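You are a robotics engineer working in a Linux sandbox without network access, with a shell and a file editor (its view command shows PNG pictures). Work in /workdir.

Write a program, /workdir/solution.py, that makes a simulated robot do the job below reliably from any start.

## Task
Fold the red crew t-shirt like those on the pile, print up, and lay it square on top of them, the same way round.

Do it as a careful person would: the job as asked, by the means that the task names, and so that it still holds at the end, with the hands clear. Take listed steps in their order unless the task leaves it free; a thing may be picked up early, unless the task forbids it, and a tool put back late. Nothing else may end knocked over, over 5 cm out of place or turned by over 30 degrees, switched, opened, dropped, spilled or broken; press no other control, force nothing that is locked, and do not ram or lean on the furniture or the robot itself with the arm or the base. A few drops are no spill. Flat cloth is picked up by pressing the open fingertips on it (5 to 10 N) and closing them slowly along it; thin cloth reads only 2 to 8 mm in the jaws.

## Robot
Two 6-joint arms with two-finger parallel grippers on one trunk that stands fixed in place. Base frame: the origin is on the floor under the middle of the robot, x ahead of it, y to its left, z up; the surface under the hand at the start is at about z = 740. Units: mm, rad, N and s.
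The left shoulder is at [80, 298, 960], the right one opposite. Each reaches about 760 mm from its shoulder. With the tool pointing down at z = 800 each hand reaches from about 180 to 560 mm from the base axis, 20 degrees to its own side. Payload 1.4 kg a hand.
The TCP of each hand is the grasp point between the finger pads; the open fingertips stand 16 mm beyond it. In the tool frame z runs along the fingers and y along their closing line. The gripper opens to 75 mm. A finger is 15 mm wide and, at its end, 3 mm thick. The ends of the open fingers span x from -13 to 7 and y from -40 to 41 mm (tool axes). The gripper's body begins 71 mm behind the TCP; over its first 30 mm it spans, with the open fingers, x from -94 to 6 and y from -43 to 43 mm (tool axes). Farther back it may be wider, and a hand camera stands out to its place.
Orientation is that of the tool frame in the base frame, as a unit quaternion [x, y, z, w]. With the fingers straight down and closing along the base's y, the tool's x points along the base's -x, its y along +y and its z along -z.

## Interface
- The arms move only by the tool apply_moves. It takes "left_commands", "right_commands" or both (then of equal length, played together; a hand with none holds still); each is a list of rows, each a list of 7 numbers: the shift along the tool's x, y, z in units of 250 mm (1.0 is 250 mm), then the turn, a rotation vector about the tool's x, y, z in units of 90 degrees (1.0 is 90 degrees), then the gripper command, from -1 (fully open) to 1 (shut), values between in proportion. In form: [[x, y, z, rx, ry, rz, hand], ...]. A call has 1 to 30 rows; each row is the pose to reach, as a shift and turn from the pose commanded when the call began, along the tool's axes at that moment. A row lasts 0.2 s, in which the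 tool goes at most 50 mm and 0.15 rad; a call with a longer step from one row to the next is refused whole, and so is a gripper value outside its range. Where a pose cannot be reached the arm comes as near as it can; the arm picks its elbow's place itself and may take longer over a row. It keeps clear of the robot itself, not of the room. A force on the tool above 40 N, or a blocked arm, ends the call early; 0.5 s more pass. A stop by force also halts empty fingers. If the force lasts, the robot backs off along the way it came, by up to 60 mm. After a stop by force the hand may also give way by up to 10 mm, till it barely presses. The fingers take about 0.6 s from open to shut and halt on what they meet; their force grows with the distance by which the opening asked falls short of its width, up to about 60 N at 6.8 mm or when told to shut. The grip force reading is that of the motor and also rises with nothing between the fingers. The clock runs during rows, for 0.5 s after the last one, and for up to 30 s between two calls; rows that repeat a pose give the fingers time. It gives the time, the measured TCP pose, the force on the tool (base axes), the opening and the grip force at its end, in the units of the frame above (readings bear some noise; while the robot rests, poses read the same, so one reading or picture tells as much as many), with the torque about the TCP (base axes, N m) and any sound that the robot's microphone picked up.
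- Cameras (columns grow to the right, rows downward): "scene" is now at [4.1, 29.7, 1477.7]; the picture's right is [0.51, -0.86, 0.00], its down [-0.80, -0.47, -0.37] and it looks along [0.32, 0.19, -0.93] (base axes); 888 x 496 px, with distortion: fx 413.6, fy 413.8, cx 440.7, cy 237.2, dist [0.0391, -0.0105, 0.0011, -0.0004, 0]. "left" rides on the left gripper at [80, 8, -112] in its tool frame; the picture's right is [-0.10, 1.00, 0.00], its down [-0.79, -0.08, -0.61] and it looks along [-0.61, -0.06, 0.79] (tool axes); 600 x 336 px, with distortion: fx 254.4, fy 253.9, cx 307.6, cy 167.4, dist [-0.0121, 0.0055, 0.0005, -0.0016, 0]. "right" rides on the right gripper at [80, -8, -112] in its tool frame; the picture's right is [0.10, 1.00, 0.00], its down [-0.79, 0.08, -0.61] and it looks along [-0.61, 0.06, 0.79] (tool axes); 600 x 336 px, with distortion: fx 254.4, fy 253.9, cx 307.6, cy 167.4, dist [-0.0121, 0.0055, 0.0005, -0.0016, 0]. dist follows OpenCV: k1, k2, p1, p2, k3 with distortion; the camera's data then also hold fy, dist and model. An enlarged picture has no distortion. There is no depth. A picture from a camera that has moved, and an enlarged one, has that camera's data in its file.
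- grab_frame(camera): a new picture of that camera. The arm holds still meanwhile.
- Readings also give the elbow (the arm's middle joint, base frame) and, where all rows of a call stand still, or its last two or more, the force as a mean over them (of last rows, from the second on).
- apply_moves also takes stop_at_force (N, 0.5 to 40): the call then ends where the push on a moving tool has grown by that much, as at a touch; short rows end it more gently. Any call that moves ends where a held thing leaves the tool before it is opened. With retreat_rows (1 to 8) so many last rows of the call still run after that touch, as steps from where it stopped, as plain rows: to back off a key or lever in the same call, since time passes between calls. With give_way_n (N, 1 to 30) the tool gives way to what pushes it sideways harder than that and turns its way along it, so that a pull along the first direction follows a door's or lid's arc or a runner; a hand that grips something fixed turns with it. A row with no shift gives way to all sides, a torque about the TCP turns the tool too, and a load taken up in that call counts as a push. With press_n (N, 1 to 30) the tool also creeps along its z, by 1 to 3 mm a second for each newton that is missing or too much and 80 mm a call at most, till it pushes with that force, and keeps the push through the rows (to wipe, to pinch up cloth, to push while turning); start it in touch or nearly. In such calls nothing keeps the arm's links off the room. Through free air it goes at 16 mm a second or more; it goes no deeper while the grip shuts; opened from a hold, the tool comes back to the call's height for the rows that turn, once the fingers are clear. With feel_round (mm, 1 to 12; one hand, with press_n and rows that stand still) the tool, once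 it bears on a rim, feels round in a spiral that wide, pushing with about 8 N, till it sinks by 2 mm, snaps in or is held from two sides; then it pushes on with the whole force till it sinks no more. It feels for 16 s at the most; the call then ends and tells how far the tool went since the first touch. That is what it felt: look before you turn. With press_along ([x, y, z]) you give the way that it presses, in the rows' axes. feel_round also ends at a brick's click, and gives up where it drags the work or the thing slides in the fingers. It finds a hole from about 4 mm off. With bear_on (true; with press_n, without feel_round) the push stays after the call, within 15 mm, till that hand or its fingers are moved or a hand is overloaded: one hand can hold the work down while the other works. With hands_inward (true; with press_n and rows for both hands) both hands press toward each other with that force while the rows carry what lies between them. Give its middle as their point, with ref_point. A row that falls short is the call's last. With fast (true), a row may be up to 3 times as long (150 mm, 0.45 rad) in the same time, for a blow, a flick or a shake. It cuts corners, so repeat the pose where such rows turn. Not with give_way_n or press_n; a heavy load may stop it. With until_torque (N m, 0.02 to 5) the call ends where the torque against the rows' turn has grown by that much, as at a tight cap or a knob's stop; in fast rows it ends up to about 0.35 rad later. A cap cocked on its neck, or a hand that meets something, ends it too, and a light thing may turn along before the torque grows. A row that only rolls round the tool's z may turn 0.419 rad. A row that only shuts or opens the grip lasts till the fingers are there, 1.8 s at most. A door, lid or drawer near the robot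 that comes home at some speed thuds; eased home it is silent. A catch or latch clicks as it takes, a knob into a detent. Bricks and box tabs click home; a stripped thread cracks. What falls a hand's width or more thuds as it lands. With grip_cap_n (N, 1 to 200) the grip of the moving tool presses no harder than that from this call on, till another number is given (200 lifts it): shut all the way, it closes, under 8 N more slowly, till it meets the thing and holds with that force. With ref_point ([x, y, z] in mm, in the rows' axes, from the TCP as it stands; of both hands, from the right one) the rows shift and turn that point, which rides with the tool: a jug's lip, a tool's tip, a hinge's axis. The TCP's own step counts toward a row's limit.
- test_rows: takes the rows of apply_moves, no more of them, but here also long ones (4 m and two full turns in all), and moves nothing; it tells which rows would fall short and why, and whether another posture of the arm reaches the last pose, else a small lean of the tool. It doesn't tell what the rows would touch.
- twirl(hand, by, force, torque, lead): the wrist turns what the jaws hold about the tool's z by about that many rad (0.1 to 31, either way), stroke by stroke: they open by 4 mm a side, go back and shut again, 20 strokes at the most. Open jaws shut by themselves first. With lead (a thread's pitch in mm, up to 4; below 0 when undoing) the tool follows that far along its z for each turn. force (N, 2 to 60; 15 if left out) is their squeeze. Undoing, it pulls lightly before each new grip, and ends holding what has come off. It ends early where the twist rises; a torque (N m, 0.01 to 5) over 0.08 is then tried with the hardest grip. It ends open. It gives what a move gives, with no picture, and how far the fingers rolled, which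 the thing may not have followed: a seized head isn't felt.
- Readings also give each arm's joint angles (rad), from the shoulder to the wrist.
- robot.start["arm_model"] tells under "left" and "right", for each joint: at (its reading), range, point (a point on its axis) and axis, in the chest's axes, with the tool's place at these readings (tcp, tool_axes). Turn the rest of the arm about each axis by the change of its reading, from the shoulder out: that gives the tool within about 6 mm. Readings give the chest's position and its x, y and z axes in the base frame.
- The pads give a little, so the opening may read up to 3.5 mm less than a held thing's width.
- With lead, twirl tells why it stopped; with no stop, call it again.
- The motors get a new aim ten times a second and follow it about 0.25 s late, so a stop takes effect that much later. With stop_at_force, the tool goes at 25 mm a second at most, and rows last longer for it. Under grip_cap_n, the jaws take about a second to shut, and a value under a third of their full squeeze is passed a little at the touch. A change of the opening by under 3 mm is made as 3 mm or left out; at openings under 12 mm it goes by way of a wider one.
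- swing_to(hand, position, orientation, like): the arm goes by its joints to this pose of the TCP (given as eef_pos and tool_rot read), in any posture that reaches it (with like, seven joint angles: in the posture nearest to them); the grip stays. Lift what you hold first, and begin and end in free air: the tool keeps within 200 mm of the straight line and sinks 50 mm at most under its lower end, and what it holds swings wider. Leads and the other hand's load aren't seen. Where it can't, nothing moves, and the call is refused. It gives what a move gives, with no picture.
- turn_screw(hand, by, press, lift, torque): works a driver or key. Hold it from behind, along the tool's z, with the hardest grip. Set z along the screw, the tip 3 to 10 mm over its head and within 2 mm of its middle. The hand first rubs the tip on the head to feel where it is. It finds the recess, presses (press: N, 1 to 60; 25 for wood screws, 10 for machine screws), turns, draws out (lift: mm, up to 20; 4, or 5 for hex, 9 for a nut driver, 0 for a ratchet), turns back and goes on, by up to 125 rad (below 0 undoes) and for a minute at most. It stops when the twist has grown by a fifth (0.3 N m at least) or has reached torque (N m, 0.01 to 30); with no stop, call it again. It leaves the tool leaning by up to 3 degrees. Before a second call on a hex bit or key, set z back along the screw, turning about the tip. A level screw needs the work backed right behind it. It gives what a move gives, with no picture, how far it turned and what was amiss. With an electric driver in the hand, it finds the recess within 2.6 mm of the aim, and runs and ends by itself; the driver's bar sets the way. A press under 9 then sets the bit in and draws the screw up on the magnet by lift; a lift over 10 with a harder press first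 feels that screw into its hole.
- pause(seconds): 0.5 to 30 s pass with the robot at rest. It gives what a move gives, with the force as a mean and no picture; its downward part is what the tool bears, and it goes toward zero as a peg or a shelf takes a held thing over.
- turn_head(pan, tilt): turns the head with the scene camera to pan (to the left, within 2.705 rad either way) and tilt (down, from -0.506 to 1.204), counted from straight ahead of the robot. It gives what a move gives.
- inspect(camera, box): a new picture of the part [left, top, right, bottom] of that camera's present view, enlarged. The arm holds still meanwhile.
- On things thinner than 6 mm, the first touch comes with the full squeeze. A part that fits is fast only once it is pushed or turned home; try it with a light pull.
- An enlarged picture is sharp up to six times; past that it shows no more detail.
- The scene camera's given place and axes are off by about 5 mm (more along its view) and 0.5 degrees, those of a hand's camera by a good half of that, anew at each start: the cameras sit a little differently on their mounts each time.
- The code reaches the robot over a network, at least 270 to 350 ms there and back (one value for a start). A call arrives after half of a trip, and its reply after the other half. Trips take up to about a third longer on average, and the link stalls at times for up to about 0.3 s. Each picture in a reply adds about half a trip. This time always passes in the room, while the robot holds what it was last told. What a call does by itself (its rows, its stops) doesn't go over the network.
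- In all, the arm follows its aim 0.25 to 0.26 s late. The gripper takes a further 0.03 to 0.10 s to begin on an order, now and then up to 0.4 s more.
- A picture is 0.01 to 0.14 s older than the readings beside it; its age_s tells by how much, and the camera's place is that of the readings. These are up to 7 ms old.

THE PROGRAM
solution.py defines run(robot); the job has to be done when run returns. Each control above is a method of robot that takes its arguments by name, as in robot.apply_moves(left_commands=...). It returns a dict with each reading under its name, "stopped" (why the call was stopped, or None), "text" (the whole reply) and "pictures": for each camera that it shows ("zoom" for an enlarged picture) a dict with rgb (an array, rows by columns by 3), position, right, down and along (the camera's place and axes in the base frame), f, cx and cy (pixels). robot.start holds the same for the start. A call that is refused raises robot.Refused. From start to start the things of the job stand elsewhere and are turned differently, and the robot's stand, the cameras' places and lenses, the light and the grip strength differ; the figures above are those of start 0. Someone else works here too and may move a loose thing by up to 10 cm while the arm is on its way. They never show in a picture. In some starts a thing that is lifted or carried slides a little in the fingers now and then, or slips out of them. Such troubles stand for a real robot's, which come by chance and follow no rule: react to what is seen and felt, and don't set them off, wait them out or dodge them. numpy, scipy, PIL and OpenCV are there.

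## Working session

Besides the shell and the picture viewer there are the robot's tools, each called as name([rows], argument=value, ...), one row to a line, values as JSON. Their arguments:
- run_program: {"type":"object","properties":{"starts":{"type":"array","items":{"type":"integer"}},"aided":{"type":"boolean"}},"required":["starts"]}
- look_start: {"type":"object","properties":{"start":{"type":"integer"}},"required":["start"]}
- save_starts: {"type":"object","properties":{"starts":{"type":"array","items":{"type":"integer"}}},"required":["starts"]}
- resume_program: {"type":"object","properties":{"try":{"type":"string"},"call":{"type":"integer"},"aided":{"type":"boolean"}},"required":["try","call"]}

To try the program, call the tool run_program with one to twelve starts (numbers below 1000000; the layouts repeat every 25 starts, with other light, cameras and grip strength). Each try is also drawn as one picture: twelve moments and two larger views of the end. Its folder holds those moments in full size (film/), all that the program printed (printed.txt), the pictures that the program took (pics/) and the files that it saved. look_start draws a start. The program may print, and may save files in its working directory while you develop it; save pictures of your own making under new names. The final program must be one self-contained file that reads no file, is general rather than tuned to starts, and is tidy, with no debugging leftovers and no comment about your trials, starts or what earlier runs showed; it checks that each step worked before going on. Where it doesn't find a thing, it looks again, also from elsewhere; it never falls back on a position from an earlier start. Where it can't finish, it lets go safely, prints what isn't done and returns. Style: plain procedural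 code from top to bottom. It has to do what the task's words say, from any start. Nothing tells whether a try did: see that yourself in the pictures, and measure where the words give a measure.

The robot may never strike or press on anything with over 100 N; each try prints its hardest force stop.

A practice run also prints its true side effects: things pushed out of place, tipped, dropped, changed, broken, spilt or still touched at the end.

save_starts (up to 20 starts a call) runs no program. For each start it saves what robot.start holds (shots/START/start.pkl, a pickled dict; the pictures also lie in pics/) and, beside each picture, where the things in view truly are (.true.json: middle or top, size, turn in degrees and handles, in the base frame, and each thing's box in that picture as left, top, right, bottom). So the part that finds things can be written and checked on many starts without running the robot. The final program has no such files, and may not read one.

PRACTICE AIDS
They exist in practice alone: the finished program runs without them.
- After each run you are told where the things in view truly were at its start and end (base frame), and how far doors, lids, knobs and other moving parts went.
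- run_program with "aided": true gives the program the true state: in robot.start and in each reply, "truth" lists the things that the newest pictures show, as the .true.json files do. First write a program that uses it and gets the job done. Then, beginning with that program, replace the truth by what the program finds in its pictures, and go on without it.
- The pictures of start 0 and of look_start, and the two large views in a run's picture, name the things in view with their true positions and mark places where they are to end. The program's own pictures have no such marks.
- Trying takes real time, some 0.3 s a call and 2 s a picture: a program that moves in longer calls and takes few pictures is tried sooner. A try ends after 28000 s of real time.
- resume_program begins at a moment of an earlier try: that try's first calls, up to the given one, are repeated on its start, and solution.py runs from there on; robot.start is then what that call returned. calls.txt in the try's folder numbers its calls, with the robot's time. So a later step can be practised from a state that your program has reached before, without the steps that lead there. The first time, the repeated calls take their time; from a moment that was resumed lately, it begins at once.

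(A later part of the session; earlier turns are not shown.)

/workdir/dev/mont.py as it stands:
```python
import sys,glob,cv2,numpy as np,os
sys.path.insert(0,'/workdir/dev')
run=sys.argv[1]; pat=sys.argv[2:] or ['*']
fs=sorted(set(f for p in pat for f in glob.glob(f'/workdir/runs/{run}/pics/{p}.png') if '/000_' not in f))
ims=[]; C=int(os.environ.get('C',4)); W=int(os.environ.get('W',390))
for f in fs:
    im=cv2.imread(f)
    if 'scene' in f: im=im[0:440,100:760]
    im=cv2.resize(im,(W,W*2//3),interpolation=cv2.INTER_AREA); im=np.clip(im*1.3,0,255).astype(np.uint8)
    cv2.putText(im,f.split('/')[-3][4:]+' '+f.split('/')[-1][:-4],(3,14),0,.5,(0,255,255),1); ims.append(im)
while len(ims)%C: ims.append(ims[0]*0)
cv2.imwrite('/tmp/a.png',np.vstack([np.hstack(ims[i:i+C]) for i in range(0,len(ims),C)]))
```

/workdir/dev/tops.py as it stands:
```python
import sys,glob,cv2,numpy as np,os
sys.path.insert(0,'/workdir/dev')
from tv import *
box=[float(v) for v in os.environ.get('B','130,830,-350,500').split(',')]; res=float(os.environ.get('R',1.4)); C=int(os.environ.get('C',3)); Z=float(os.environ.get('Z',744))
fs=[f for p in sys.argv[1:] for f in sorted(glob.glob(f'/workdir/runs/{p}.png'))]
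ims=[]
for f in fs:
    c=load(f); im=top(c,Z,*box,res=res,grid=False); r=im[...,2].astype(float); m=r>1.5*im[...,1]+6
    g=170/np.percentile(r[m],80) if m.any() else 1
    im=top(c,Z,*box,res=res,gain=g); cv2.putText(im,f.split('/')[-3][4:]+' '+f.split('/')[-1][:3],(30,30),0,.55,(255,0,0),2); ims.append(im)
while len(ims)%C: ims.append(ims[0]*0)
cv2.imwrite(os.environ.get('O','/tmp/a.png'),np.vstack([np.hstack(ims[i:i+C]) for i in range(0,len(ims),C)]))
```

run_program(starts=[2,3,5,14,7,8,9,13,0,1,4,10], aided=true)

```text
start 2: the program ran to its end; ended at 65 s after 30 calls; force stops 0; side effects: none; picture: runs/007_start2/film.png
truly, at the start (base frame, mm): red crew t-shirt middle [415.0, 130.0, 757.0], its own corners (two of the hem, then the upper outer ends) [[194.0, 278.0, 742.0], [274.0, -91.0, 742.0], [517.0, -59.0, 766.0], [453.0, 309.0, 753.0]], the middle of its top edge [592.0, 131.0, 742.0], 45% lying open; folded crew t-shirt middle [433.0, -337.0, 769.0], turned -75.0 degrees; folded crew t-shirt middle [433.0, -330.0, 749.0], turned -78.0 degrees
truly, at the end (base frame, mm): red crew t-shirt middle [566.0, 223.0, 757.0], its own corners (two of the hem, then the upper outer ends) [[739.0, 215.0, 780.0], [628.0, 143.0, 756.0], [455.0, 62.0, 748.0], [490.0, 363.0, 741.0]], the middle of its top edge [343.0, 240.0, 745.0], 38% lying open; folded crew t-shirt middle [433.0, -337.0, 769.0], turned -75.0 degrees; folded crew t-shirt middle [433.0, -330.0, 749.0], turned -78.0 degrees
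Failed('a place to pinch is out of reach')

start 3: the program ran to its end; ended at 176 s after 71 calls; force stops 0; side effects: none; picture: runs/007_start3/film.png
truly, at the start (base frame, mm): red crew t-shirt middle [444.0, 7.0, 757.0], its own corners (two of the hem, then the upper outer ends) [[208.0, 130.0, 742.0], [327.0, -228.0, 742.0], [566.0, -170.0, 766.0], [463.0, 189.0, 753.0]], the middle of its top edge [620.0, 27.0, 742.0], 45% lying open; folded crew t-shirt middle [393.0, -484.0, 769.0], turned -72.0 degrees; folded crew t-shirt middle [393.0, -482.0, 749.0], turned -74.0 degrees
truly, at the end (base frame, mm): red crew t-shirt middle [357.0, -458.0, 794.0], its own corners (two of the hem, then the upper outer ends) [[258.0, -510.0, 785.0], [333.0, -613.0, 787.0], [502.0, -394.0, 788.0], [391.0, -480.0, 791.0]], the middle of its top edge [375.0, -362.0, 796.0], 26% lying open; folded crew t-shirt middle [393.0, -485.0, 769.0], turned -72.0 degrees; folded crew t-shirt middle [393.0, -482.0, 749.0], turned -74.0 degrees

start 5: the program ran to its end; ended at 140 s after 62 calls; force stops 0; side effects: none; picture: runs/007_start5/film.png
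truly, at the start (base frame, mm): red crew t-shirt middle [476.0, 36.0, 757.0], its own corners (two of the hem, then the upper outer ends) [[243.0, 166.0, 742.0], [352.0, -195.0, 742.0], [592.0, -145.0, 766.0], [499.0, 217.0, 753.0]], the middle of its top edge [652.0, 51.0, 742.0], 46% lying open; folded crew t-shirt middle [424.0, -433.0, 769.0], turned -77.0 degrees; folded crew t-shirt middle [425.0, -424.0, 749.0], turned -80.0 degrees
truly, at the end (base frame, mm): red crew t-shirt middle [403.0, -400.0, 786.0], its own corners (two of the hem, then the upper outer ends) [[346.0, -421.0, 785.0], [386.0, -537.0, 802.0], [527.0, -351.0, 792.0], [372.0, -108.0, 743.0]], the middle of its top edge [447.0, -403.0, 794.0], 33% lying open; folded crew t-shirt middle [424.0, -433.0, 769.0], turned -77.0 degrees; folded crew t-shirt middle [425.0, -424.0, 749.0], turned -80.0 degrees

start 14: the program ran to its end; ended at 188 s after 79 calls; force stops 1, the hardest at 40 N; side effects: none; picture: runs/007_start14/film.png
truly, at the start (base frame, mm): red crew t-shirt middle [471.0, 136.0, 757.0], its own corners (two of the hem, then the upper outer ends) [[247.0, 280.0, 742.0], [333.0, -87.0, 742.0], [576.0, -51.0, 766.0], [505.0, 316.0, 753.0]], the middle of its top edge [648.0, 140.0, 742.0], 45% lying open; folded crew t-shirt middle [422.0, -346.0, 769.0], turned -80.0 degrees; folded crew t-shirt middle [424.0, -334.0, 749.0], turned -82.0 degrees
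truly, at the end (base frame, mm): red crew t-shirt middle [379.0, -281.0, 786.0], its own corners (two of the hem, then the upper outer ends) [[358.0, -274.0, 794.0], [344.0, -362.0, 790.0], [508.0, -262.0, 792.0], [380.0, -198.0, 809.0]], the middle of its top edge [489.0, -222.0, 797.0], 25% lying open; folded crew t-shirt middle [418.0, -362.0, 769.0], turned -78.0 degrees; folded crew t-shirt middle [420.0, -350.0, 749.0], turned -81.0 degrees

start 7: the program ran to its end; ended at 238 s after 100 calls; force stops 0; side effects: none; picture: runs/007_start7/film.png
truly, at the start (base frame, mm): red crew t-shirt middle [470.0, -24.0, 757.0], its own corners (two of the hem, then the upper outer ends) [[243.0, 115.0, 742.0], [337.0, -250.0, 742.0], [579.0, -209.0, 766.0], [501.0, 156.0, 753.0]], the middle of its top edge [647.0, -16.0, 742.0], 45% lying open; folded crew t-shirt middle [470.0, -487.0, 769.0], turned -96.0 degrees; folded crew t-shirt middle [475.0, -489.0, 749.0], turned -98.0 degrees
truly, at the end (base frame, mm): red crew t-shirt middle [453.0, -389.0, 780.0], its own corners (two of the hem, then the upper outer ends) [[351.0, -330.0, 783.0], [444.0, -436.0, 781.0], [580.0, -409.0, 789.0], [459.0, -106.0, 750.0]], the middle of its top edge [555.0, -344.0, 755.0], 35% lying open; folded crew t-shirt middle [470.0, -491.0, 769.0], turned -95.0 degrees; folded crew t-shirt middle [475.0, -493.0, 749.0], turned -98.0 degrees

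start 8: the program ran to its end; ended at 164 s after 81 calls; force stops 0; side effects: none; picture: runs/007_start8/film.png
truly, at the start (base frame, mm): red crew t-shirt middle [414.0, -40.0, 757.0], its own corners (two of the hem, then the upper outer ends) [[180.0, 86.0, 742.0], [294.0, -273.0, 742.0], [534.0, -219.0, 766.0], [434.0, 142.0, 753.0]], the middle of its top edge [590.0, -22.0, 742.0], 45% lying open; folded crew t-shirt middle [478.0, -509.0, 769.0], turned -95.0 degrees; folded crew t-shirt middle [483.0, -512.0, 749.0], turned -98.0 degrees
truly, at the end (base frame, mm): red crew t-shirt middle [545.0, -7.0, 757.0], its own corners (two of the hem, then the upper outer ends) [[624.0, 72.0, 753.0], [641.0, -81.0, 751.0], [469.0, -78.0, 771.0], [470.0, -10.0, 757.0]], the middle of its top edge [483.0, -19.0, 764.0], 27% lying open; folded crew t-shirt middle [483.0, -512.0, 749.0], turned -98.0 degrees; folded crew t-shirt middle [478.0, -509.0, 769.0], turned -95.0 degrees
Failed('the fingers do not get hold of the cloth')

start 9: the program ran to its end; ended at 181 s after 81 calls; force stops 0; side effects: none; picture: runs/007_start9/film.png
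truly, at the start (base frame, mm): red crew t-shirt middle [513.0, 157.0, 757.0], its own corners (two of the hem, then the upper outer ends) [[292.0, 305.0, 742.0], [372.0, -64.0, 742.0], [615.0, -32.0, 766.0], [551.0, 336.0, 753.0]], the middle of its top edge [690.0, 158.0, 742.0], 45% lying open; folded crew t-shirt middle [513.0, -342.0, 769.0], turned -91.0 degrees; folded crew t-shirt middle [519.0, -341.0, 749.0], turned -94.0 degrees
truly, at the end (base frame, mm): red crew t-shirt middle [568.0, 79.0, 759.0], its own corners (two of the hem, then the upper outer ends) [[629.0, 147.0, 746.0], [652.0, -38.0, 775.0], [590.0, 9.0, 751.0], [510.0, 50.0, 755.0]], the middle of its top edge [541.0, 56.0, 770.0], 23% lying open; folded crew t-shirt middle [519.0, -341.0, 749.0], turned -94.0 degrees; folded crew t-shirt middle [513.0, -343.0, 769.0], turned -91.0 degrees
Failed('the fingers do not get hold of the cloth')

start 13: the program ran to its end; ended at 253 s after 100 calls; force stops 0; side effects: none; picture: runs/007_start13/film.png
truly, at the start (base frame, mm): red crew t-shirt middle [466.0, 126.0, 757.0], its own corners (two of the hem, then the upper outer ends) [[281.0, 317.0, 742.0], [282.0, -60.0, 742.0], [526.0, -81.0, 766.0], [541.0, 293.0, 753.0]], the middle of its top edge [640.0, 89.0, 742.0], 46% lying open; folded crew t-shirt middle [438.0, -398.0, 769.0], turned -93.0 degrees; folded crew t-shirt middle [443.0, -399.0, 749.0], turned -96.0 degrees
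truly, at the end (base frame, mm): red crew t-shirt middle [478.0, -286.0, 778.0], its own corners (two of the hem, then the upper outer ends) [[464.0, -213.0, 778.0], [465.0, -270.0, 782.0], [358.0, -500.0, 809.0], [579.0, -209.0, 785.0]], the middle of its top edge [591.0, -390.0, 781.0], 31% lying open; folded crew t-shirt middle [432.0, -417.0, 769.0], turned -94.0 degrees; folded crew t-shirt middle [438.0, -413.0, 749.0], turned -96.0 degrees

start 0: the program ran to its end; ended at 152 s after 60 calls; force stops 0; side effects: none; picture: runs/007_start0/film.png
truly, at the start (base frame, mm): red crew t-shirt middle [478.0, 155.0, 757.0], its own corners (two of the hem, then the upper outer ends) [[236.0, 265.0, 742.0], [375.0, -86.0, 742.0], [610.0, -15.0, 766.0], [487.0, 338.0, 753.0]], the middle of its top edge [653.0, 185.0, 742.0], 45% lying open; folded crew t-shirt middle [536.0, -340.0, 769.0], turned -80.0 degrees; folded crew t-shirt middle [538.0, -327.0, 749.0], turned -83.0 degrees
truly, at the end (base frame, mm): red crew t-shirt middle [424.0, 197.0, 754.0], its own corners (two of the hem, then the upper outer ends) [[616.0, 352.0, 744.0], [646.0, 130.0, 750.0], [407.0, 15.0, 742.0], [273.0, 314.0, 769.0]], the middle of its top edge [377.0, 245.0, 770.0], 39% lying open
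Failed('a place to pinch is out of reach')

start 1: the program ran to its end; ended at 255 s after 97 calls; force stops 0; side effects: none; picture: runs/007_start1/film.png
truly, at the start (base frame, mm): red crew t-shirt middle [481.0, 16.0, 757.0], its own corners (two of the hem, then the upper outer ends) [[251.0, 149.0, 742.0], [354.0, -213.0, 742.0], [595.0, -166.0, 766.0], [508.0, 197.0, 753.0]], the middle of its top edge [658.0, 28.0, 742.0], 45% lying open; folded crew t-shirt middle [527.0, -475.0, 769.0], turned -89.0 degrees; folded crew t-shirt middle [532.0, -471.0, 749.0], turned -92.0 degrees
truly, at the end (base frame, mm): red crew t-shirt middle [498.0, -351.0, 778.0], its own corners (two of the hem, then the upper outer ends) [[509.0, -322.0, 769.0], [395.0, -335.0, 744.0], [514.0, -591.0, 784.0], [510.0, -311.0, 790.0]], the middle of its top edge [591.0, -367.0, 789.0], 29% lying open

start 4: the program ran to its end; ended at 247 s after 102 calls; force stops 0; side effects: none; picture: runs/007_start4/film.png
truly, at the start (base frame, mm): red crew t-shirt middle [418.0, 141.0, 757.0], its own corners (two of the hem, then the upper outer ends) [[192.0, 282.0, 742.0], [284.0, -84.0, 742.0], [526.0, -45.0, 766.0], [450.0, 321.0, 753.0]], the middle of its top edge [595.0, 148.0, 742.0], 45% lying open; folded crew t-shirt middle [452.0, -348.0, 769.0], turned -88.0 degrees; folded crew t-shirt middle [458.0, -343.0, 749.0], turned -91.0 degrees
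truly, at the end (base frame, mm): red crew t-shirt middle [430.0, -271.0, 785.0], its own corners (two of the hem, then the upper outer ends) [[504.0, -181.0, 741.0], [416.0, -424.0, 790.0], [550.0, -324.0, 783.0], [500.0, -124.0, 741.0]], the middle of its top edge [548.0, -152.0, 777.0], 25% lying open; folded crew t-shirt middle [446.0, -373.0, 769.0], turned -86.0 degrees

start 10: the program ran to its end; ended at 155 s after 65 calls; force stops 1, the hardest at 40 N; side effects: crew pile is still touched; picture: runs/007_start10/film.png
truly, at the start (base frame, mm): red crew t-shirt middle [478.0, 133.0, 757.0], its own corners (two of the hem, then the upper outer ends) [[259.0, 284.0, 742.0], [334.0, -86.0, 742.0], [578.0, -58.0, 766.0], [518.0, 312.0, 753.0]], the middle of its top edge [655.0, 132.0, 742.0], 45% lying open; folded crew t-shirt middle [446.0, -322.0, 769.0], turned -82.0 degrees; folded crew t-shirt middle [448.0, -310.0, 749.0], turned -85.0 degrees
truly, at the end (base frame, mm): red crew t-shirt middle [664.0, 206.0, 764.0], its own corners (two of the hem, then the upper outer ends) [[658.0, 292.0, 741.0], [659.0, 175.0, 741.0], [594.0, 21.0, 749.0], [713.0, 359.0, 755.0]], the middle of its top edge [766.0, 134.0, 754.0], 26% lying open; folded crew t-shirt middle [447.0, -323.0, 768.0], turned -82.0 degrees; folded crew t-shirt middle [449.0, -310.0, 749.0], turned -85.0 degrees
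Failed('a place to pinch is out of reach')
```

```bash
cd /workdir; cat > dev/nth.py <<'E'
import sys,glob,os,subprocess
# usage: nth.py run 'starts' 'indices' [kind]
run,starts,idx=sys.argv[1:4]; kind=sys.argv[4] if len(sys.argv)>4 else 'zoom'
out=[]
ss=starts.split(',') if starts!='*' else sorted((d.split('start')[1] for d in glob.glob(f'/workdir/runs/{run}_start*')),key=lambda s:int(s.split('_')[0]))
for s in ss:
    fs=[f for f in sorted(glob.glob(f'/workdir/runs/{run}_start{s}/pics/*_{kind}.png')) if '/000_' not in f]
    for i in idx.split(','):
        out.append(fs[min(int(i),len(fs)-1)][len('/workdir/runs/'):-4])
subprocess.run(['python3','/workdir/dev/tops.py',*out])
E
C=4 R=1.8 B=150,900,-350,480 python3 dev/nth.py 007 2,3,5,14,7,8,9,13,0,1,4,10 1; for s in 2 3 5 14 7 8 9 13 0 1 4 10; do echo "== $s" $(grep -E "raised" runs/007_start$s/log.txt | sed -E 's/.*w([0-9.]+) g.*w([0-9.]+) g.*/\1,\2/'); done
```

```text
== 2 5.0,2.5 29.8,2.6
== 3 4.9,3.4 3.4,3.4 24.4,2.2 5.0,4.8 23.9,5.0
== 5 4.5,4.0 4.0,2.0 4.2,3.8 24.2,6.5
== 14 4.3,1.9 2.7,3.0 23.7,3.1 4.3,3.6 24.4,0.0 24.4,0.0 24.4,7.9
== 7 3.4,2.0 3.1,3.4 3.1,3.4 3.6,2.8 4.5,6.2 5.0,6.2 24.1,4.2
== 8 6.2,4.4 2.8,1.8 4.2,3.8 4.0,3.6 0.0,0.0 0.0,0.0 0.0,0.0 0.0,0.0
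== 9 5.3,4.0 2.6,3.6 4.3,3.6 4.0,4.0 0.0,0.0 0.0,0.0 0.0,0.0 0.0,0.0
== 13 4.6,4.2 2.7,2.0 3.4,3.4 3.5,3.6 2.7,4.1 2.2,2.9 24.4,4.1
== 0 4.7,4.2 3.6,3.4 23.7,3.6 2.9,3.6
== 1 4.8,4.1 4.3,2.4 24.2,4.3 4.3,2.4 3.1,2.4 2.9,4.3 23.8,3.6
== 4 4.5,4.3 4.3,3.6 3.8,3.1 2.2,4.1 3.8,2.7 7.0,4.1 24.1,3.4
== 10 3.7,4.1 2.7,3.7 2.7,3.7 3.1,3.4
```

View /tmp/a.png

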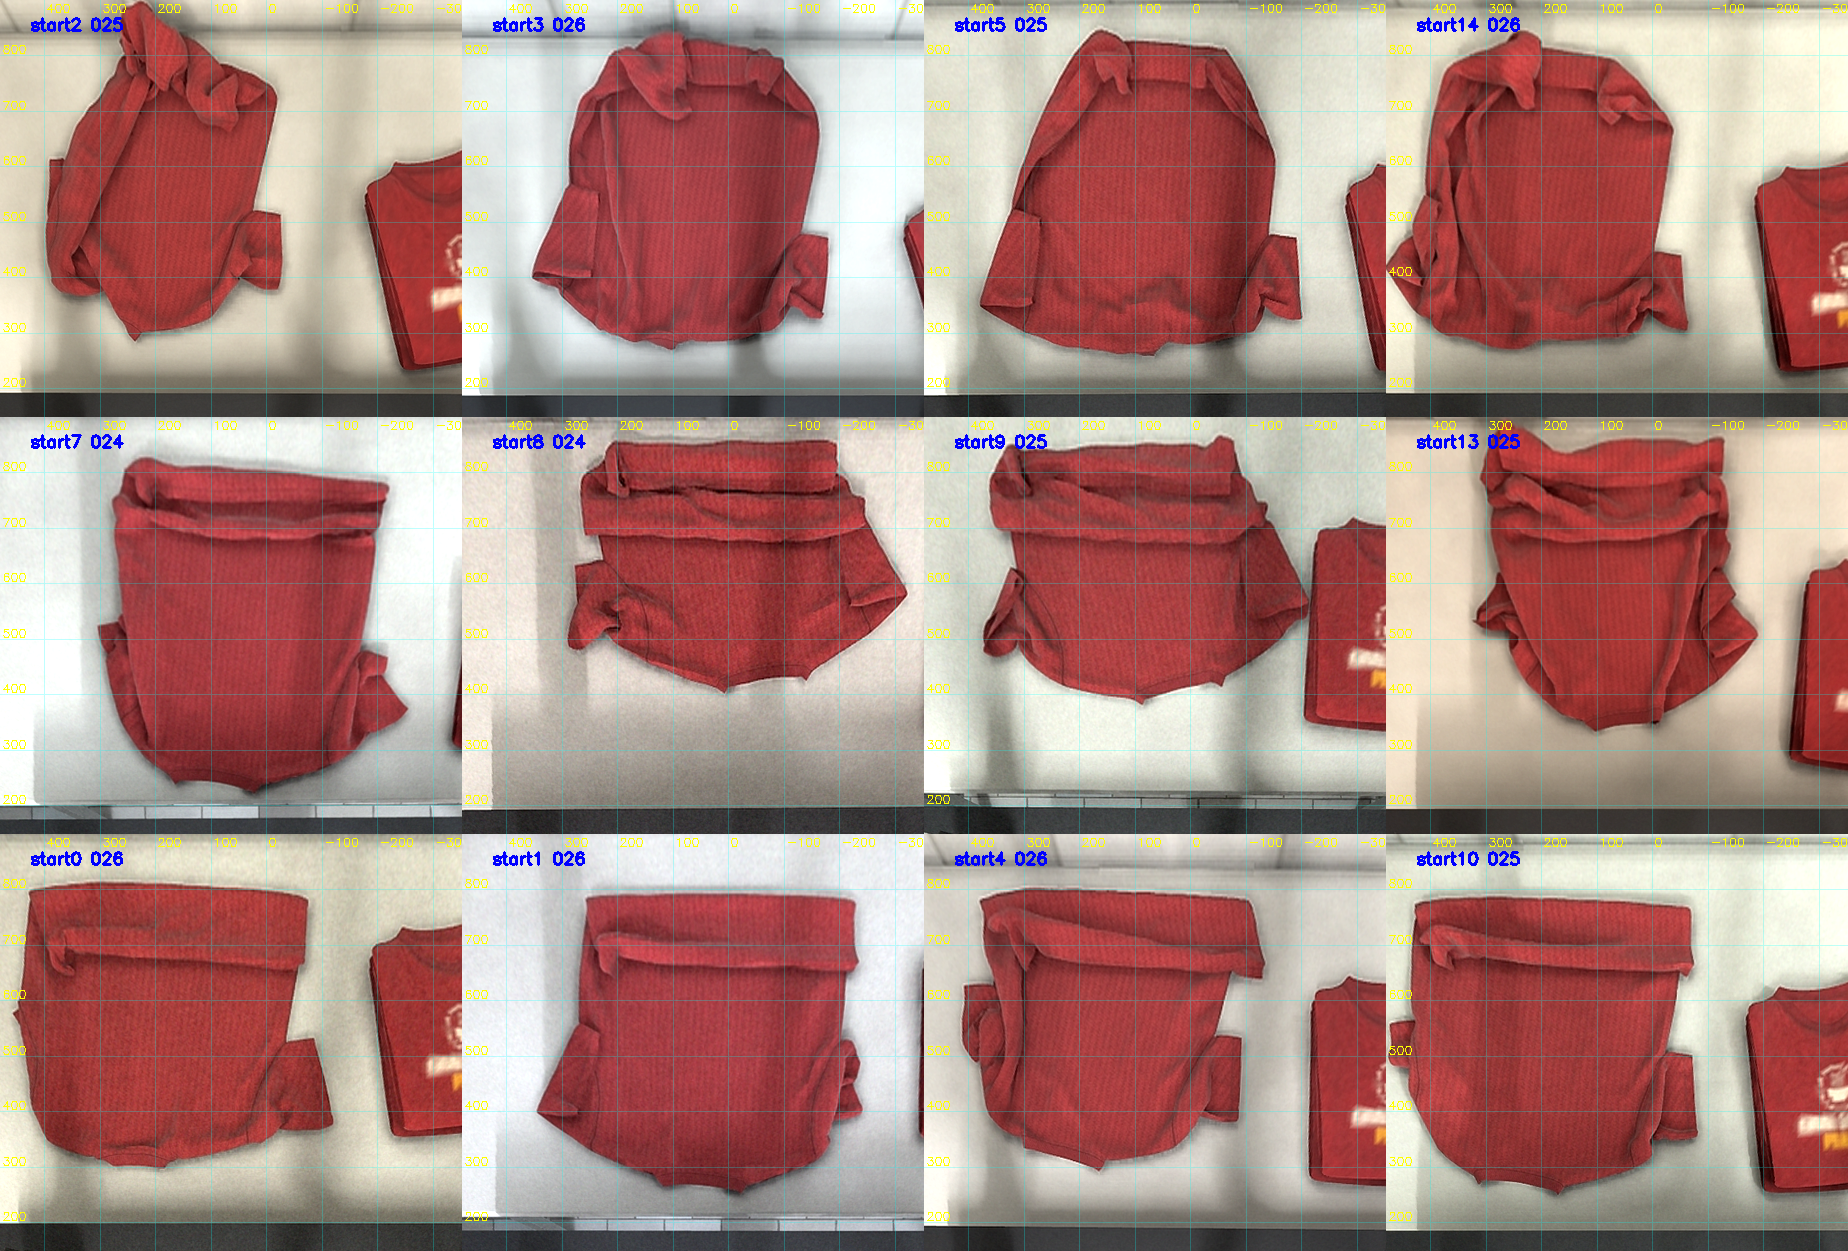

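```bash
cd /workdir; nproc; for s in 2 3 5 14 7 8 9 13 0 1 4 10; do echo -n "$s: $(grep -oE '^\[[0-9]+s/[0-9]+\]' runs/007_start$s/log.txt | tail -1) $(stat -c %y runs/007_start$s/log.txt | cut -c12-19);  "; done; echo; for s in 0 1 2 3 4 5 7 8 9 11 13 18; do echo -n "$s: $(grep -oE '^\[[0-9]+s/[0-9]+\]' runs/006_start$s/log.txt | tail -1);  "; done; echo; grep -v truth runs/007_start1/log.txt | cut -c1-150; C=6 R=2.6 B=150,850,-400,420 python3 dev/nth.py 007 1,7,5,3 1,2,3,4,5,6
```

```text
2
2: [64s/949] 09:39:54;  3: [175s/3141] 10:15:36;  5: [140s/2630] 10:07:03;  14: [187s/3344] 10:18:57;  7: [238s/3629] 10:24:35;  8: [164s/2719] 10:09:24;  9: [181s/2849] 10:11:34;  13: [252s/3950] 10:29:03;  0: [151s/2769] 10:09:24;  1: [255s/3959] 10:30:09;  4: [246s/3823] 10:27:50;  10: [154s/2874] 10:11:08;  
0: [34s/323];  1: [93s/784];  2: [31s/302];  3: [152s/1061];  4: [100s/828];  5: [91s/750];  7: [154s/1237];  8: [39s/430];  9: [32s/316];  11: [36s/368];  13: [94s/758];  18: [88s/624];  
{'close': (0.0,), 'span': 640, 'v': 2, 'high': 115}
[3s/4] carry | l (118,557,1000) e(-1,-0,-0) F(-0,-4,-2) w74.9 g0 | r (119,-558,1000) e(0,-0,0) F(1,-2,-0) w74.9 g0
pile ((6.354381311969377), ([ 505.72, -486.17]), ([ 1.  , -0.01]), (136.30434782608697), (167.0), ([1.  , 0.01]))
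corners {'left': (([252., 136.]), ([0.9 , 0.43]), 0.2323662169141672), 'right': (([ 348., -228.]), ([0.62, 0.78]), 0.35332397366400764)}
pinch {'left': (([270., 145.]), 26, (26, 0)), 'right': (([ 348., -210.]), 96, (96, 0))}
[10s/18] carry | l (277,145,890) e(-0,1,-0) F(-4,2,-0) w46.1 g0 | r (347,-213,892) e(-1,0,2) F(-3,-2,-1) w46.1 g0
[12s/20] hover | l (271,144,817) e(4,0,2) F(2,-1,1) w46.1 g0 | r (349,-210,818) e(1,3,3) F(1,-0,2) w46.1 g0
[21s/276] closed | l (266,147,756) e(7,-4,4) F(-0,-0,2) w4.8 g12 | r (351,-212,760) e(14,4,9) F(1,0,5) w4.6 g11
[22s/314] raised | l (266,145,773) e(-2,2,-1) F(0,1,-1) w4.8 g12 | r (346,-214,773) e(-2,-2,-1) F(1,-0,-1) w4.1 g8
[27s/488] carry | l (422,216,1434) e(-3,-11,-7) F(2,-5,6) w4.6 g9 | r (427,-217,1433) e(2,14,-10) F(1,4,3) w3.8 g8
[33s/617] carry | l (770,213,916) e(-4,-13,-8) F(-3,-2,0) w4.3 g9 | r (772,-214,920) e(-4,15,-6) F(-9,-0,-1) w3.6 g6
[36s/705] carry | l (659,214,787) e(-1,-11,-1) F(2,-1,-0) w4.3 g9 | r (666,-216,796) e(4,13,7) F(1,2,-0) w2.4 g58
[44s/891] carry | l (647,223,844) e(0,-3,-0) F(8,-1,-0) w30.5 g0 | r (652,-227,847) e(1,3,1) F(7,2,0) w30.5 g0
[44s/891] released | l (647,223,844) e(0,-3,-0) F(8,-1,-0) w30.5 g0 | r (652,-227,847) e(1,3,1) F(7,2,0) w30.5 g0
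[49s/897] carry | l (119,558,1000) e(0,1,0) F(1,0,0) w30.5 g0 | r (119,-558,998) e(1,-1,-2) F(-1,4,-3) w30.5 g0
collar (([256.,  46.]), ([ 1.  , -0.05]), (4.744525250903357))
fold_in {'left': 180, 'right': 180} {'left': 289.0, 'right': 270.0}
pinch {'left': (([450., 315.]), -3, (-3, 0)), 'right': (([ 422., -223.]), -3, (-3, 0))}
[52s/903] carry | l (450,312,893) e(2,-3,3) F(-6,-0,-1) w42.5 g0 | r (418,-221,897) e(-1,2,7) F(-5,-1,-2) w42.5 g0
[54s/904] hover | l (449,313,822) e(2,-3,6) F(1,0,1) w42.5 g0 | r (420,-221,825) e(1,2,9) F(1,-0,1) w42.5 g0
[67s/1162] closed | l (441,310,758) e(8,-5,13) F(-1,-0,4) w4.3 g58 | r (411,-220,759) e(5,6,13) F(0,1,3) w2.4 g7
[69s/1196] raised | l (445,311,774) e(-2,-4,-1) F(-3,-1,-1) w4.3 g58 | r (417,-220,776) e(-2,3,1) F(2,1,-2) w2.4 g6
[72s/1279] carry | l (432,33,788) e(-1,-2,7) F(-6,5,1) w4.3 g58 | r (417,-220,776) e(-3,3,1) F(1,0,0) w2.4 g6
[72s/1279] folded | l (432,33,788) e(-1,-2,7) F(-6,5,1) w4.3 g58 | r (417,-220,776) e(-3,3,1) F(1,0,0) w2.4 g6
[76s/1369] carry | l (430,34,842) e(-3,-2,1) F(-7,4,-0) w24.2 g0 | r (417,-220,776) e(-2,3,1) F(-0,0,-1) w2.4 g6
[76s/1369] released | l (430,34,842) e(-3,-2,1) F(-7,4,-0) w24.2 g0 | r (417,-220,776) e(-2,3,1) F(-0,0,-1) w2.4 g6
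[79s/1451] carry | l (119,558,1000) e(0,0,0) F(-1,-4,-3) w24.2 g0 | r (417,-219,776) e(-2,4,1) F(-0,0,-1) w2.4 g6
[82s/1507] carry | l (119,557,1000) e(-0,-1,-0) F(-1,-1,-1) w24.2 g0 | r (432,20,789) e(1,1,8) F(-5,-5,1) w2.4 g6
[82s/1507] folded | l (119,557,1000) e(-0,-1,-0) F(-1,-1,-1) w24.2 g0 | r (432,20,789) e(1,1,8) F(-5,-5,1) w2.4 g6
[85s/1573] carry | l (119,557,1000) e(-0,-1,-0) F(-1,-2,-1) w24.2 g0 | r (429,18,843) e(-1,1,2) F(8,5,0) w24.2 g0
[85s/1573] released | l (119,557,1000) e(-0,-1,-0) F(-1,-2,-1) w24.2 g0 | r (429,18,843) e(-1,1,2) F(8,5,0) w24.2 g0
[89s/1582] carry | l (119,557,1000) e(0,-1,-0) F(-1,-0,-0) w24.2 g0 | r (117,-557,1001) e(-1,1,1) F(0,2,-1) w24.2 g0
fold_in {'left': (364.0), 'right': (364.0)} {'left': 147.0, 'right': 186.0}
pinch {'right': (([ 610., -149.]), -3, (-3, 22))}
[93s/1590] carry | l (118,557,1000) e(-0,-1,0) F(0,-2,-0) w24.2 g0 | r (600,-150,892) e(-1,0,5) F(-8,-2,-2) w42.2 g0
[95s/1592] hover | l (119,557,1000) e(-0,-1,0) F(-1,-1,-1) w24.2 g0 | r (602,-148,820) e(0,-0,4) F(-11,-4,-0) w42.2 g0
[108s/1837] closed | l (119,557,1000) e(0,-0,0) F(1,-0,-0) w24.2 g0 | r (599,-145,757) e(22,9,34) F(-0,1,6) w4.3 g18
[109s/1879] raised | l (119,557,1000) e(0,-0,0) F(0,-0,-1) w24.2 g0 | r (600,-145,772) e(-2,3,-4) F(1,0,-1) w4.3 g17
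[111s/1929] carry | l (119,557,1000) e(-0,-0,0) F(1,-0,-1) w24.2 g0 | r (606,-78,784) e(1,-1,6) F(-8,-4,1) w4.1 g16
[111s/1929] folded | l (119,557,1000) e(-0,-0,0) F(1,-0,-1) w24.2 g0 | r (606,-78,784) e(1,-1,6) F(-8,-4,1) w4.1 g16
[114s/1995] carry | l (119,557,1000) e(-0,-0,0) F(0,-1,0) w24.2 g0 | r (596,-82,835) e(1,-1,-0) F(11,3,0) w24.0 g0
[114s/1995] released | l (119,557,1000) e(-0,-0,0) F(0,-1,0) w24.2 g0 | r (596,-82,835) e(1,-1,-0) F(11,3,0) w24.0 g0
[118s/2009] carry | l (119,557,1000) e(1,-0,0) F(-1,1,1) w24.2 g0 | r (118,-557,999) e(-0,0,-1) F(-0,5,-3) w24.0 g0
shoulder left 124.0 33.0
shoulder right 148.0 33.0
pinch {'left': (([314., 143.]), -3, (-3, 0)), 'right': (([302., -81.]), -3, (-3, 0))}
[121s/2014] carry | l (309,143,893) e(-2,-1,3) F(-3,2,-1) w40.3 g0 | r (301,-83,894) e(1,-3,4) F(-4,-4,-1) w40.1 g0
[122s/2016] hover | l (312,140,820) e(1,-3,5) F(0,0,1) w40.3 g0 | r (304,-81,822) e(5,-1,6) F(-3,-2,1) w40.1 g0
[136s/2285] closed | l (304,140,758) e(3,-10,7) F(-0,0,2) w4.3 g58 | r (301,-82,760) e(11,8,11) F(1,1,6) w2.6 g8
[138s/2324] raised | l (309,136,775) e(-2,-7,1) F(-1,-0,-1) w4.3 g58 | r (304,-77,775) e(5,3,1) F(-1,-0,-2) w2.4 g8
[142s/2492] carry | l (585,141,1376) e(-1,-5,-8) F(-6,1,-8) w4.1 g58 | r (587,-82,1378) e(1,5,-5) F(0,1,1) w2.4 g7
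[148s/2618] carry | l (212,137,1019) e(-0,-5,3) F(-1,2,-3) w4.1 g58 | r (218,-77,1020) e(6,5,4) F(3,4,2) w2.4 g7
[151s/2701] carry | l (445,135,790) e(-2,-7,4) F(-7,1,0) w4.1 g58 | r (450,-81,792) e(3,1,6) F(-7,-2,1) w2.4 g7
[154s/2756] carry | l (443,139,845) e(-4,-4,-1) F(-5,0,-1) w24.0 g0 | r (449,-82,846) e(2,-0,-0) F(-6,-1,-1) w24.5 g0
[154s/2756] released | l (443,139,845) e(-4,-4,-1) F(-5,0,-1) w24.0 g0 | r (449,-82,846) e(2,-0,-0) F(-6,-1,-1) w24.5 g0
[157s/2767] carry | l (119,556,1000) e(0,-1,0) F(-0,-3,-2) w24.0 g0 | r (120,-558,1002) e(2,-1,2) F(-0,2,-1) w24.5 g0
pinch {'left': (([678., 202.]), 0, (0, 34)), 'right': (([ 582., -136.]), 0, (0, 16))}
[162s/2775] carry | l (664,203,891) e(-1,-0,6) F(5,-0,2) w42.0 g0 | r (574,-138,889) e(-0,-1,1) F(9,2,2) w42.5 g0
[163s/2776] hover | l (666,201,818) e(-1,-1,2) F(-11,3,0) w42.0 g0 | r (575,-135,820) e(1,1,3) F(7,2,1) w42.5 g0
[177s/2976] closed | l (671,195,762) e(34,-10,51) F(-3,0,7) w3.1 g12 | r (573,-131,758) e(21,11,31) F(-1,-0,7) w2.4 g10
[178s/3003] raised | l (665,200,768) e(-1,-2,-7) F(-0,-0,-2) w3.1 g11 | r (571,-134,768) e(-4,2,-9) F(-6,-2,-1) w2.4 g9
[181s/3056] carry | l (663,88,788) e(-3,-0,2) F(-9,3,0) w3.1 g12 | r (573,-27,791) e(-0,1,2) F(8,3,-0) w2.4 g9
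[184s/3100] carry | l (649,92,837) e(-2,-2,-3) F(-7,3,-0) w24.2 g0 | r (564,-33,839) e(-0,-1,-7) F(-5,-2,-2) w24.5 g0
[184s/3100] released | l (649,92,837) e(-2,-2,-3) F(-7,3,-0) w24.2 g0 | r (564,-33,839) e(-0,-1,-7) F(-5,-2,-2) w24.5 g0
[188s/3116] carry | l (118,556,999) e(-1,-1,-1) F(-0,-2,-2) w24.2 g0 | r (118,-556,999) e(-0,1,-1) F(1,5,-3) w24.5 g0
pinch {'left': (([437., 135.]), 0, (0, 0)), 'right': (([442., -81.]), 0, (0, 0))}
[192s/3124] carry | l (436,138,912) e(2,3,4) F(-6,3,-2) w40.3 g0 | r (435,-79,914) e(-4,1,6) F(-7,-4,-3) w40.3 g0
[193s/3126] hover | l (437,137,842) e(3,2,7) F(-0,0,1) w40.3 g0 | r (437,-77,842) e(-2,4,7) F(7,4,-0) w40.3 g0
[207s/3348] closed | l (423,142,767) e(2,1,5) F(0,-0,1) w2.9 g10 | r (427,-82,768) e(1,6,9) F(-2,-0,2) w4.3 g59
[208s/3374] raised | l (433,137,792) e(-1,2,-1) F(-2,1,-0) w2.9 g11 | r (435,-77,795) e(-4,3,1) F(7,3,-2) w4.3 g58
[211s/3426] carry | l (335,145,1057) e(1,1,2) F(4,-2,2) w2.9 g10 | r (332,-84,1054) e(-2,0,-1) F(0,0,-2) w4.3 g58
[215s/3496] carry | l (650,143,788) e(1,-1,11) F(-10,2,1) w2.9 g9 | r (646,-80,788) e(-2,5,11) F(6,3,0) w4.3 g58
[218s/3546] carry | l (638,146,834) e(1,-2,1) F(8,-2,1) w23.8 g0 | r (634,-84,834) e(-1,6,3) F(-9,-4,-1) w24.2 g0
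[218s/3546] released | l (638,146,834) e(1,-2,1) F(8,-2,1) w23.8 g0 | r (634,-84,834) e(-1,6,3) F(-9,-4,-1) w24.2 g0
[223s/3563] carry | l (118,558,1000) e(-1,0,0) F(0,-2,-1) w23.8 g0 | r (117,-558,1000) e(-1,-0,-0) F(-0,5,-4) w24.2 g0
drag [543.47  10.57] [-0.08 -1.  ] -0.3960923033991861 [ 531.76 -145.03]
pinch {'right': (([ 532., -145.]), 0, (0, 4))}
[226s/3569] carry | l (117,558,1000) e(-0,0,0) F(-1,-1,-2) w23.8 g0 | r (526,-144,896) e(-0,2,7) F(-9,-3,-2) w60.2 g0
[228s/3573] hover | l (118,558,1000) e(0,0,0) F(-1,-2,-1) w23.8 g0 | r (525,-145,821) e(-2,0,4) F(6,2,1) w60.2 g0
[241s/3792] closed | l (118,558,1000) e(0,1,-0) F(0,-1,-0) w23.8 g0 | r (526,-139,762) e(15,11,26) F(-2,0,5) w3.8 g13
[242s/3816] raised | l (118,558,1000) e(0,1,-0) F(-0,-1,-1) w23.8 g0 | r (527,-141,775) e(-1,4,-2) F(8,3,-2) w3.6 g12
[246s/3864] carry | l (118,558,1000) e(0,1,-0) F(-0,-1,-1) w23.8 g0 | r (510,-389,874) e(0,5,3) F(-6,2,-1) w3.6 g12
[249s/3918] carry | l (118,558,1000) e(0,1,-0) F(0,-0,0) w23.8 g0 | r (491,-626,810) e(5,13,3) F(-0,2,0) w3.6 g12
[252s/3956] carry | l (118,558,1000) e(0,1,-0) F(-0,-0,-0) w23.8 g0 | r (484,-630,863) e(3,4,-3) F(9,-5,0) w39.6 g0
[252s/3956] released | l (118,558,1000) e(0,1,-0) F(-0,-0,-0) w23.8 g0 | r (484,-630,863) e(3,4,-3) F(9,-5,0) w39.6 g0
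[255s/3959] carry | l (118,558,1000) e(1,1,-0) F(0,-1,-1) w23.8 g0 | r (121,-559,1000) e(2,-2,0) F(2,-3,2) w39.6 g0
```

View /tmp/a.png

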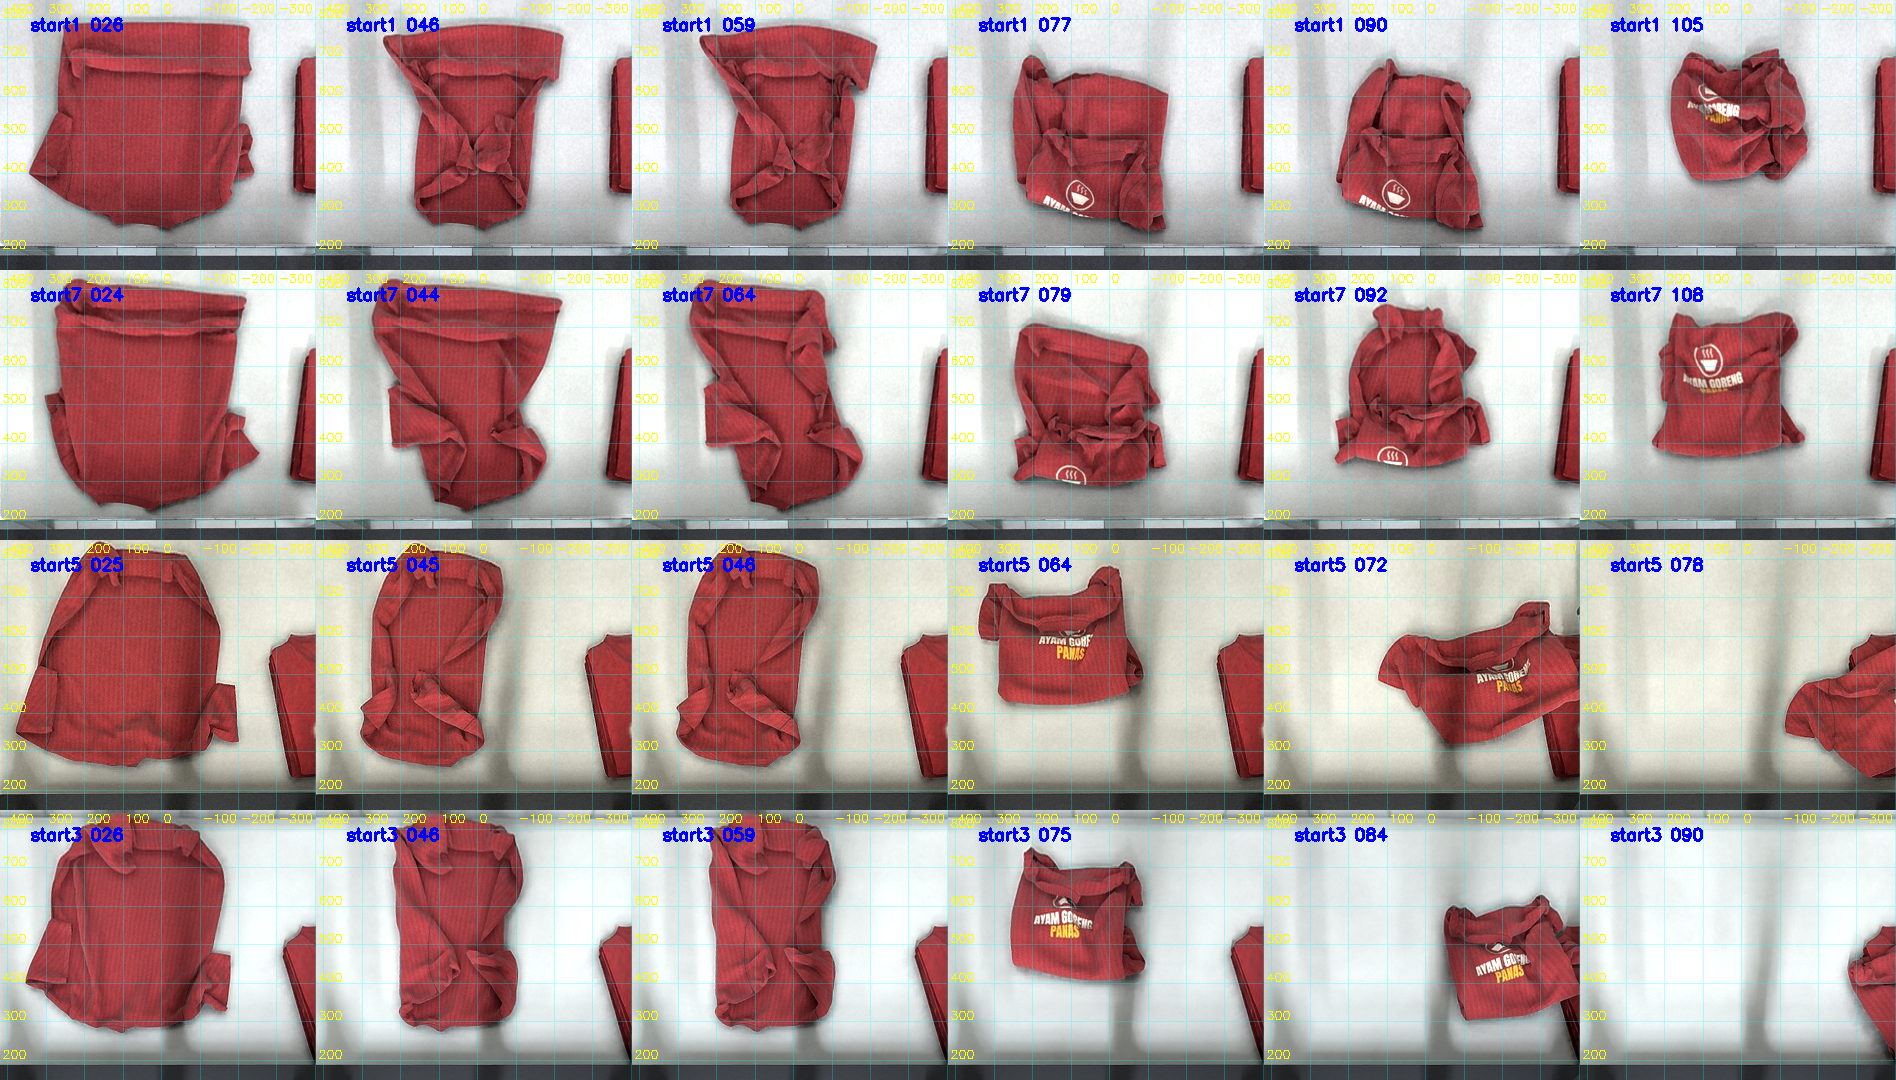

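```bash
cd /workdir; C=6 R=2.9 B=130,800,-680,280 Z=765 python3 dev/nth.py 007 3,14,1,4,7,13 -3,-2,-1; cp /tmp/a.png /tmp/b.png; C=5 W=390 python3 dev/mont.py '007_start[15]' '0[1-9]*scene' '1*scene'; grep -n -B1 -A1 "" runs/007_start1/calls.txt | sed -n 1,16p | cut -c1-300
```

```text
1:1 3.3 s apply_moves
2:2 4.7 s turn_head
3:3 5.1 s grab_frame
4:4 5.6 s inspect
5:5 10.5 s apply_moves
6:6 11.8 s apply_moves
7:7 12.1 s grab_frame
8:8 12.6 s grab_frame
9:9 21.2 s apply_moves
10:10 22.5 s apply_moves
11:11 27.4 s apply_moves
12:12 27.7 s grab_frame
13:13 32.8 s apply_moves
14:14 33.1 s grab_frame
15:15 36.0 s apply_moves
16:16 36.4 s grab_frame
```

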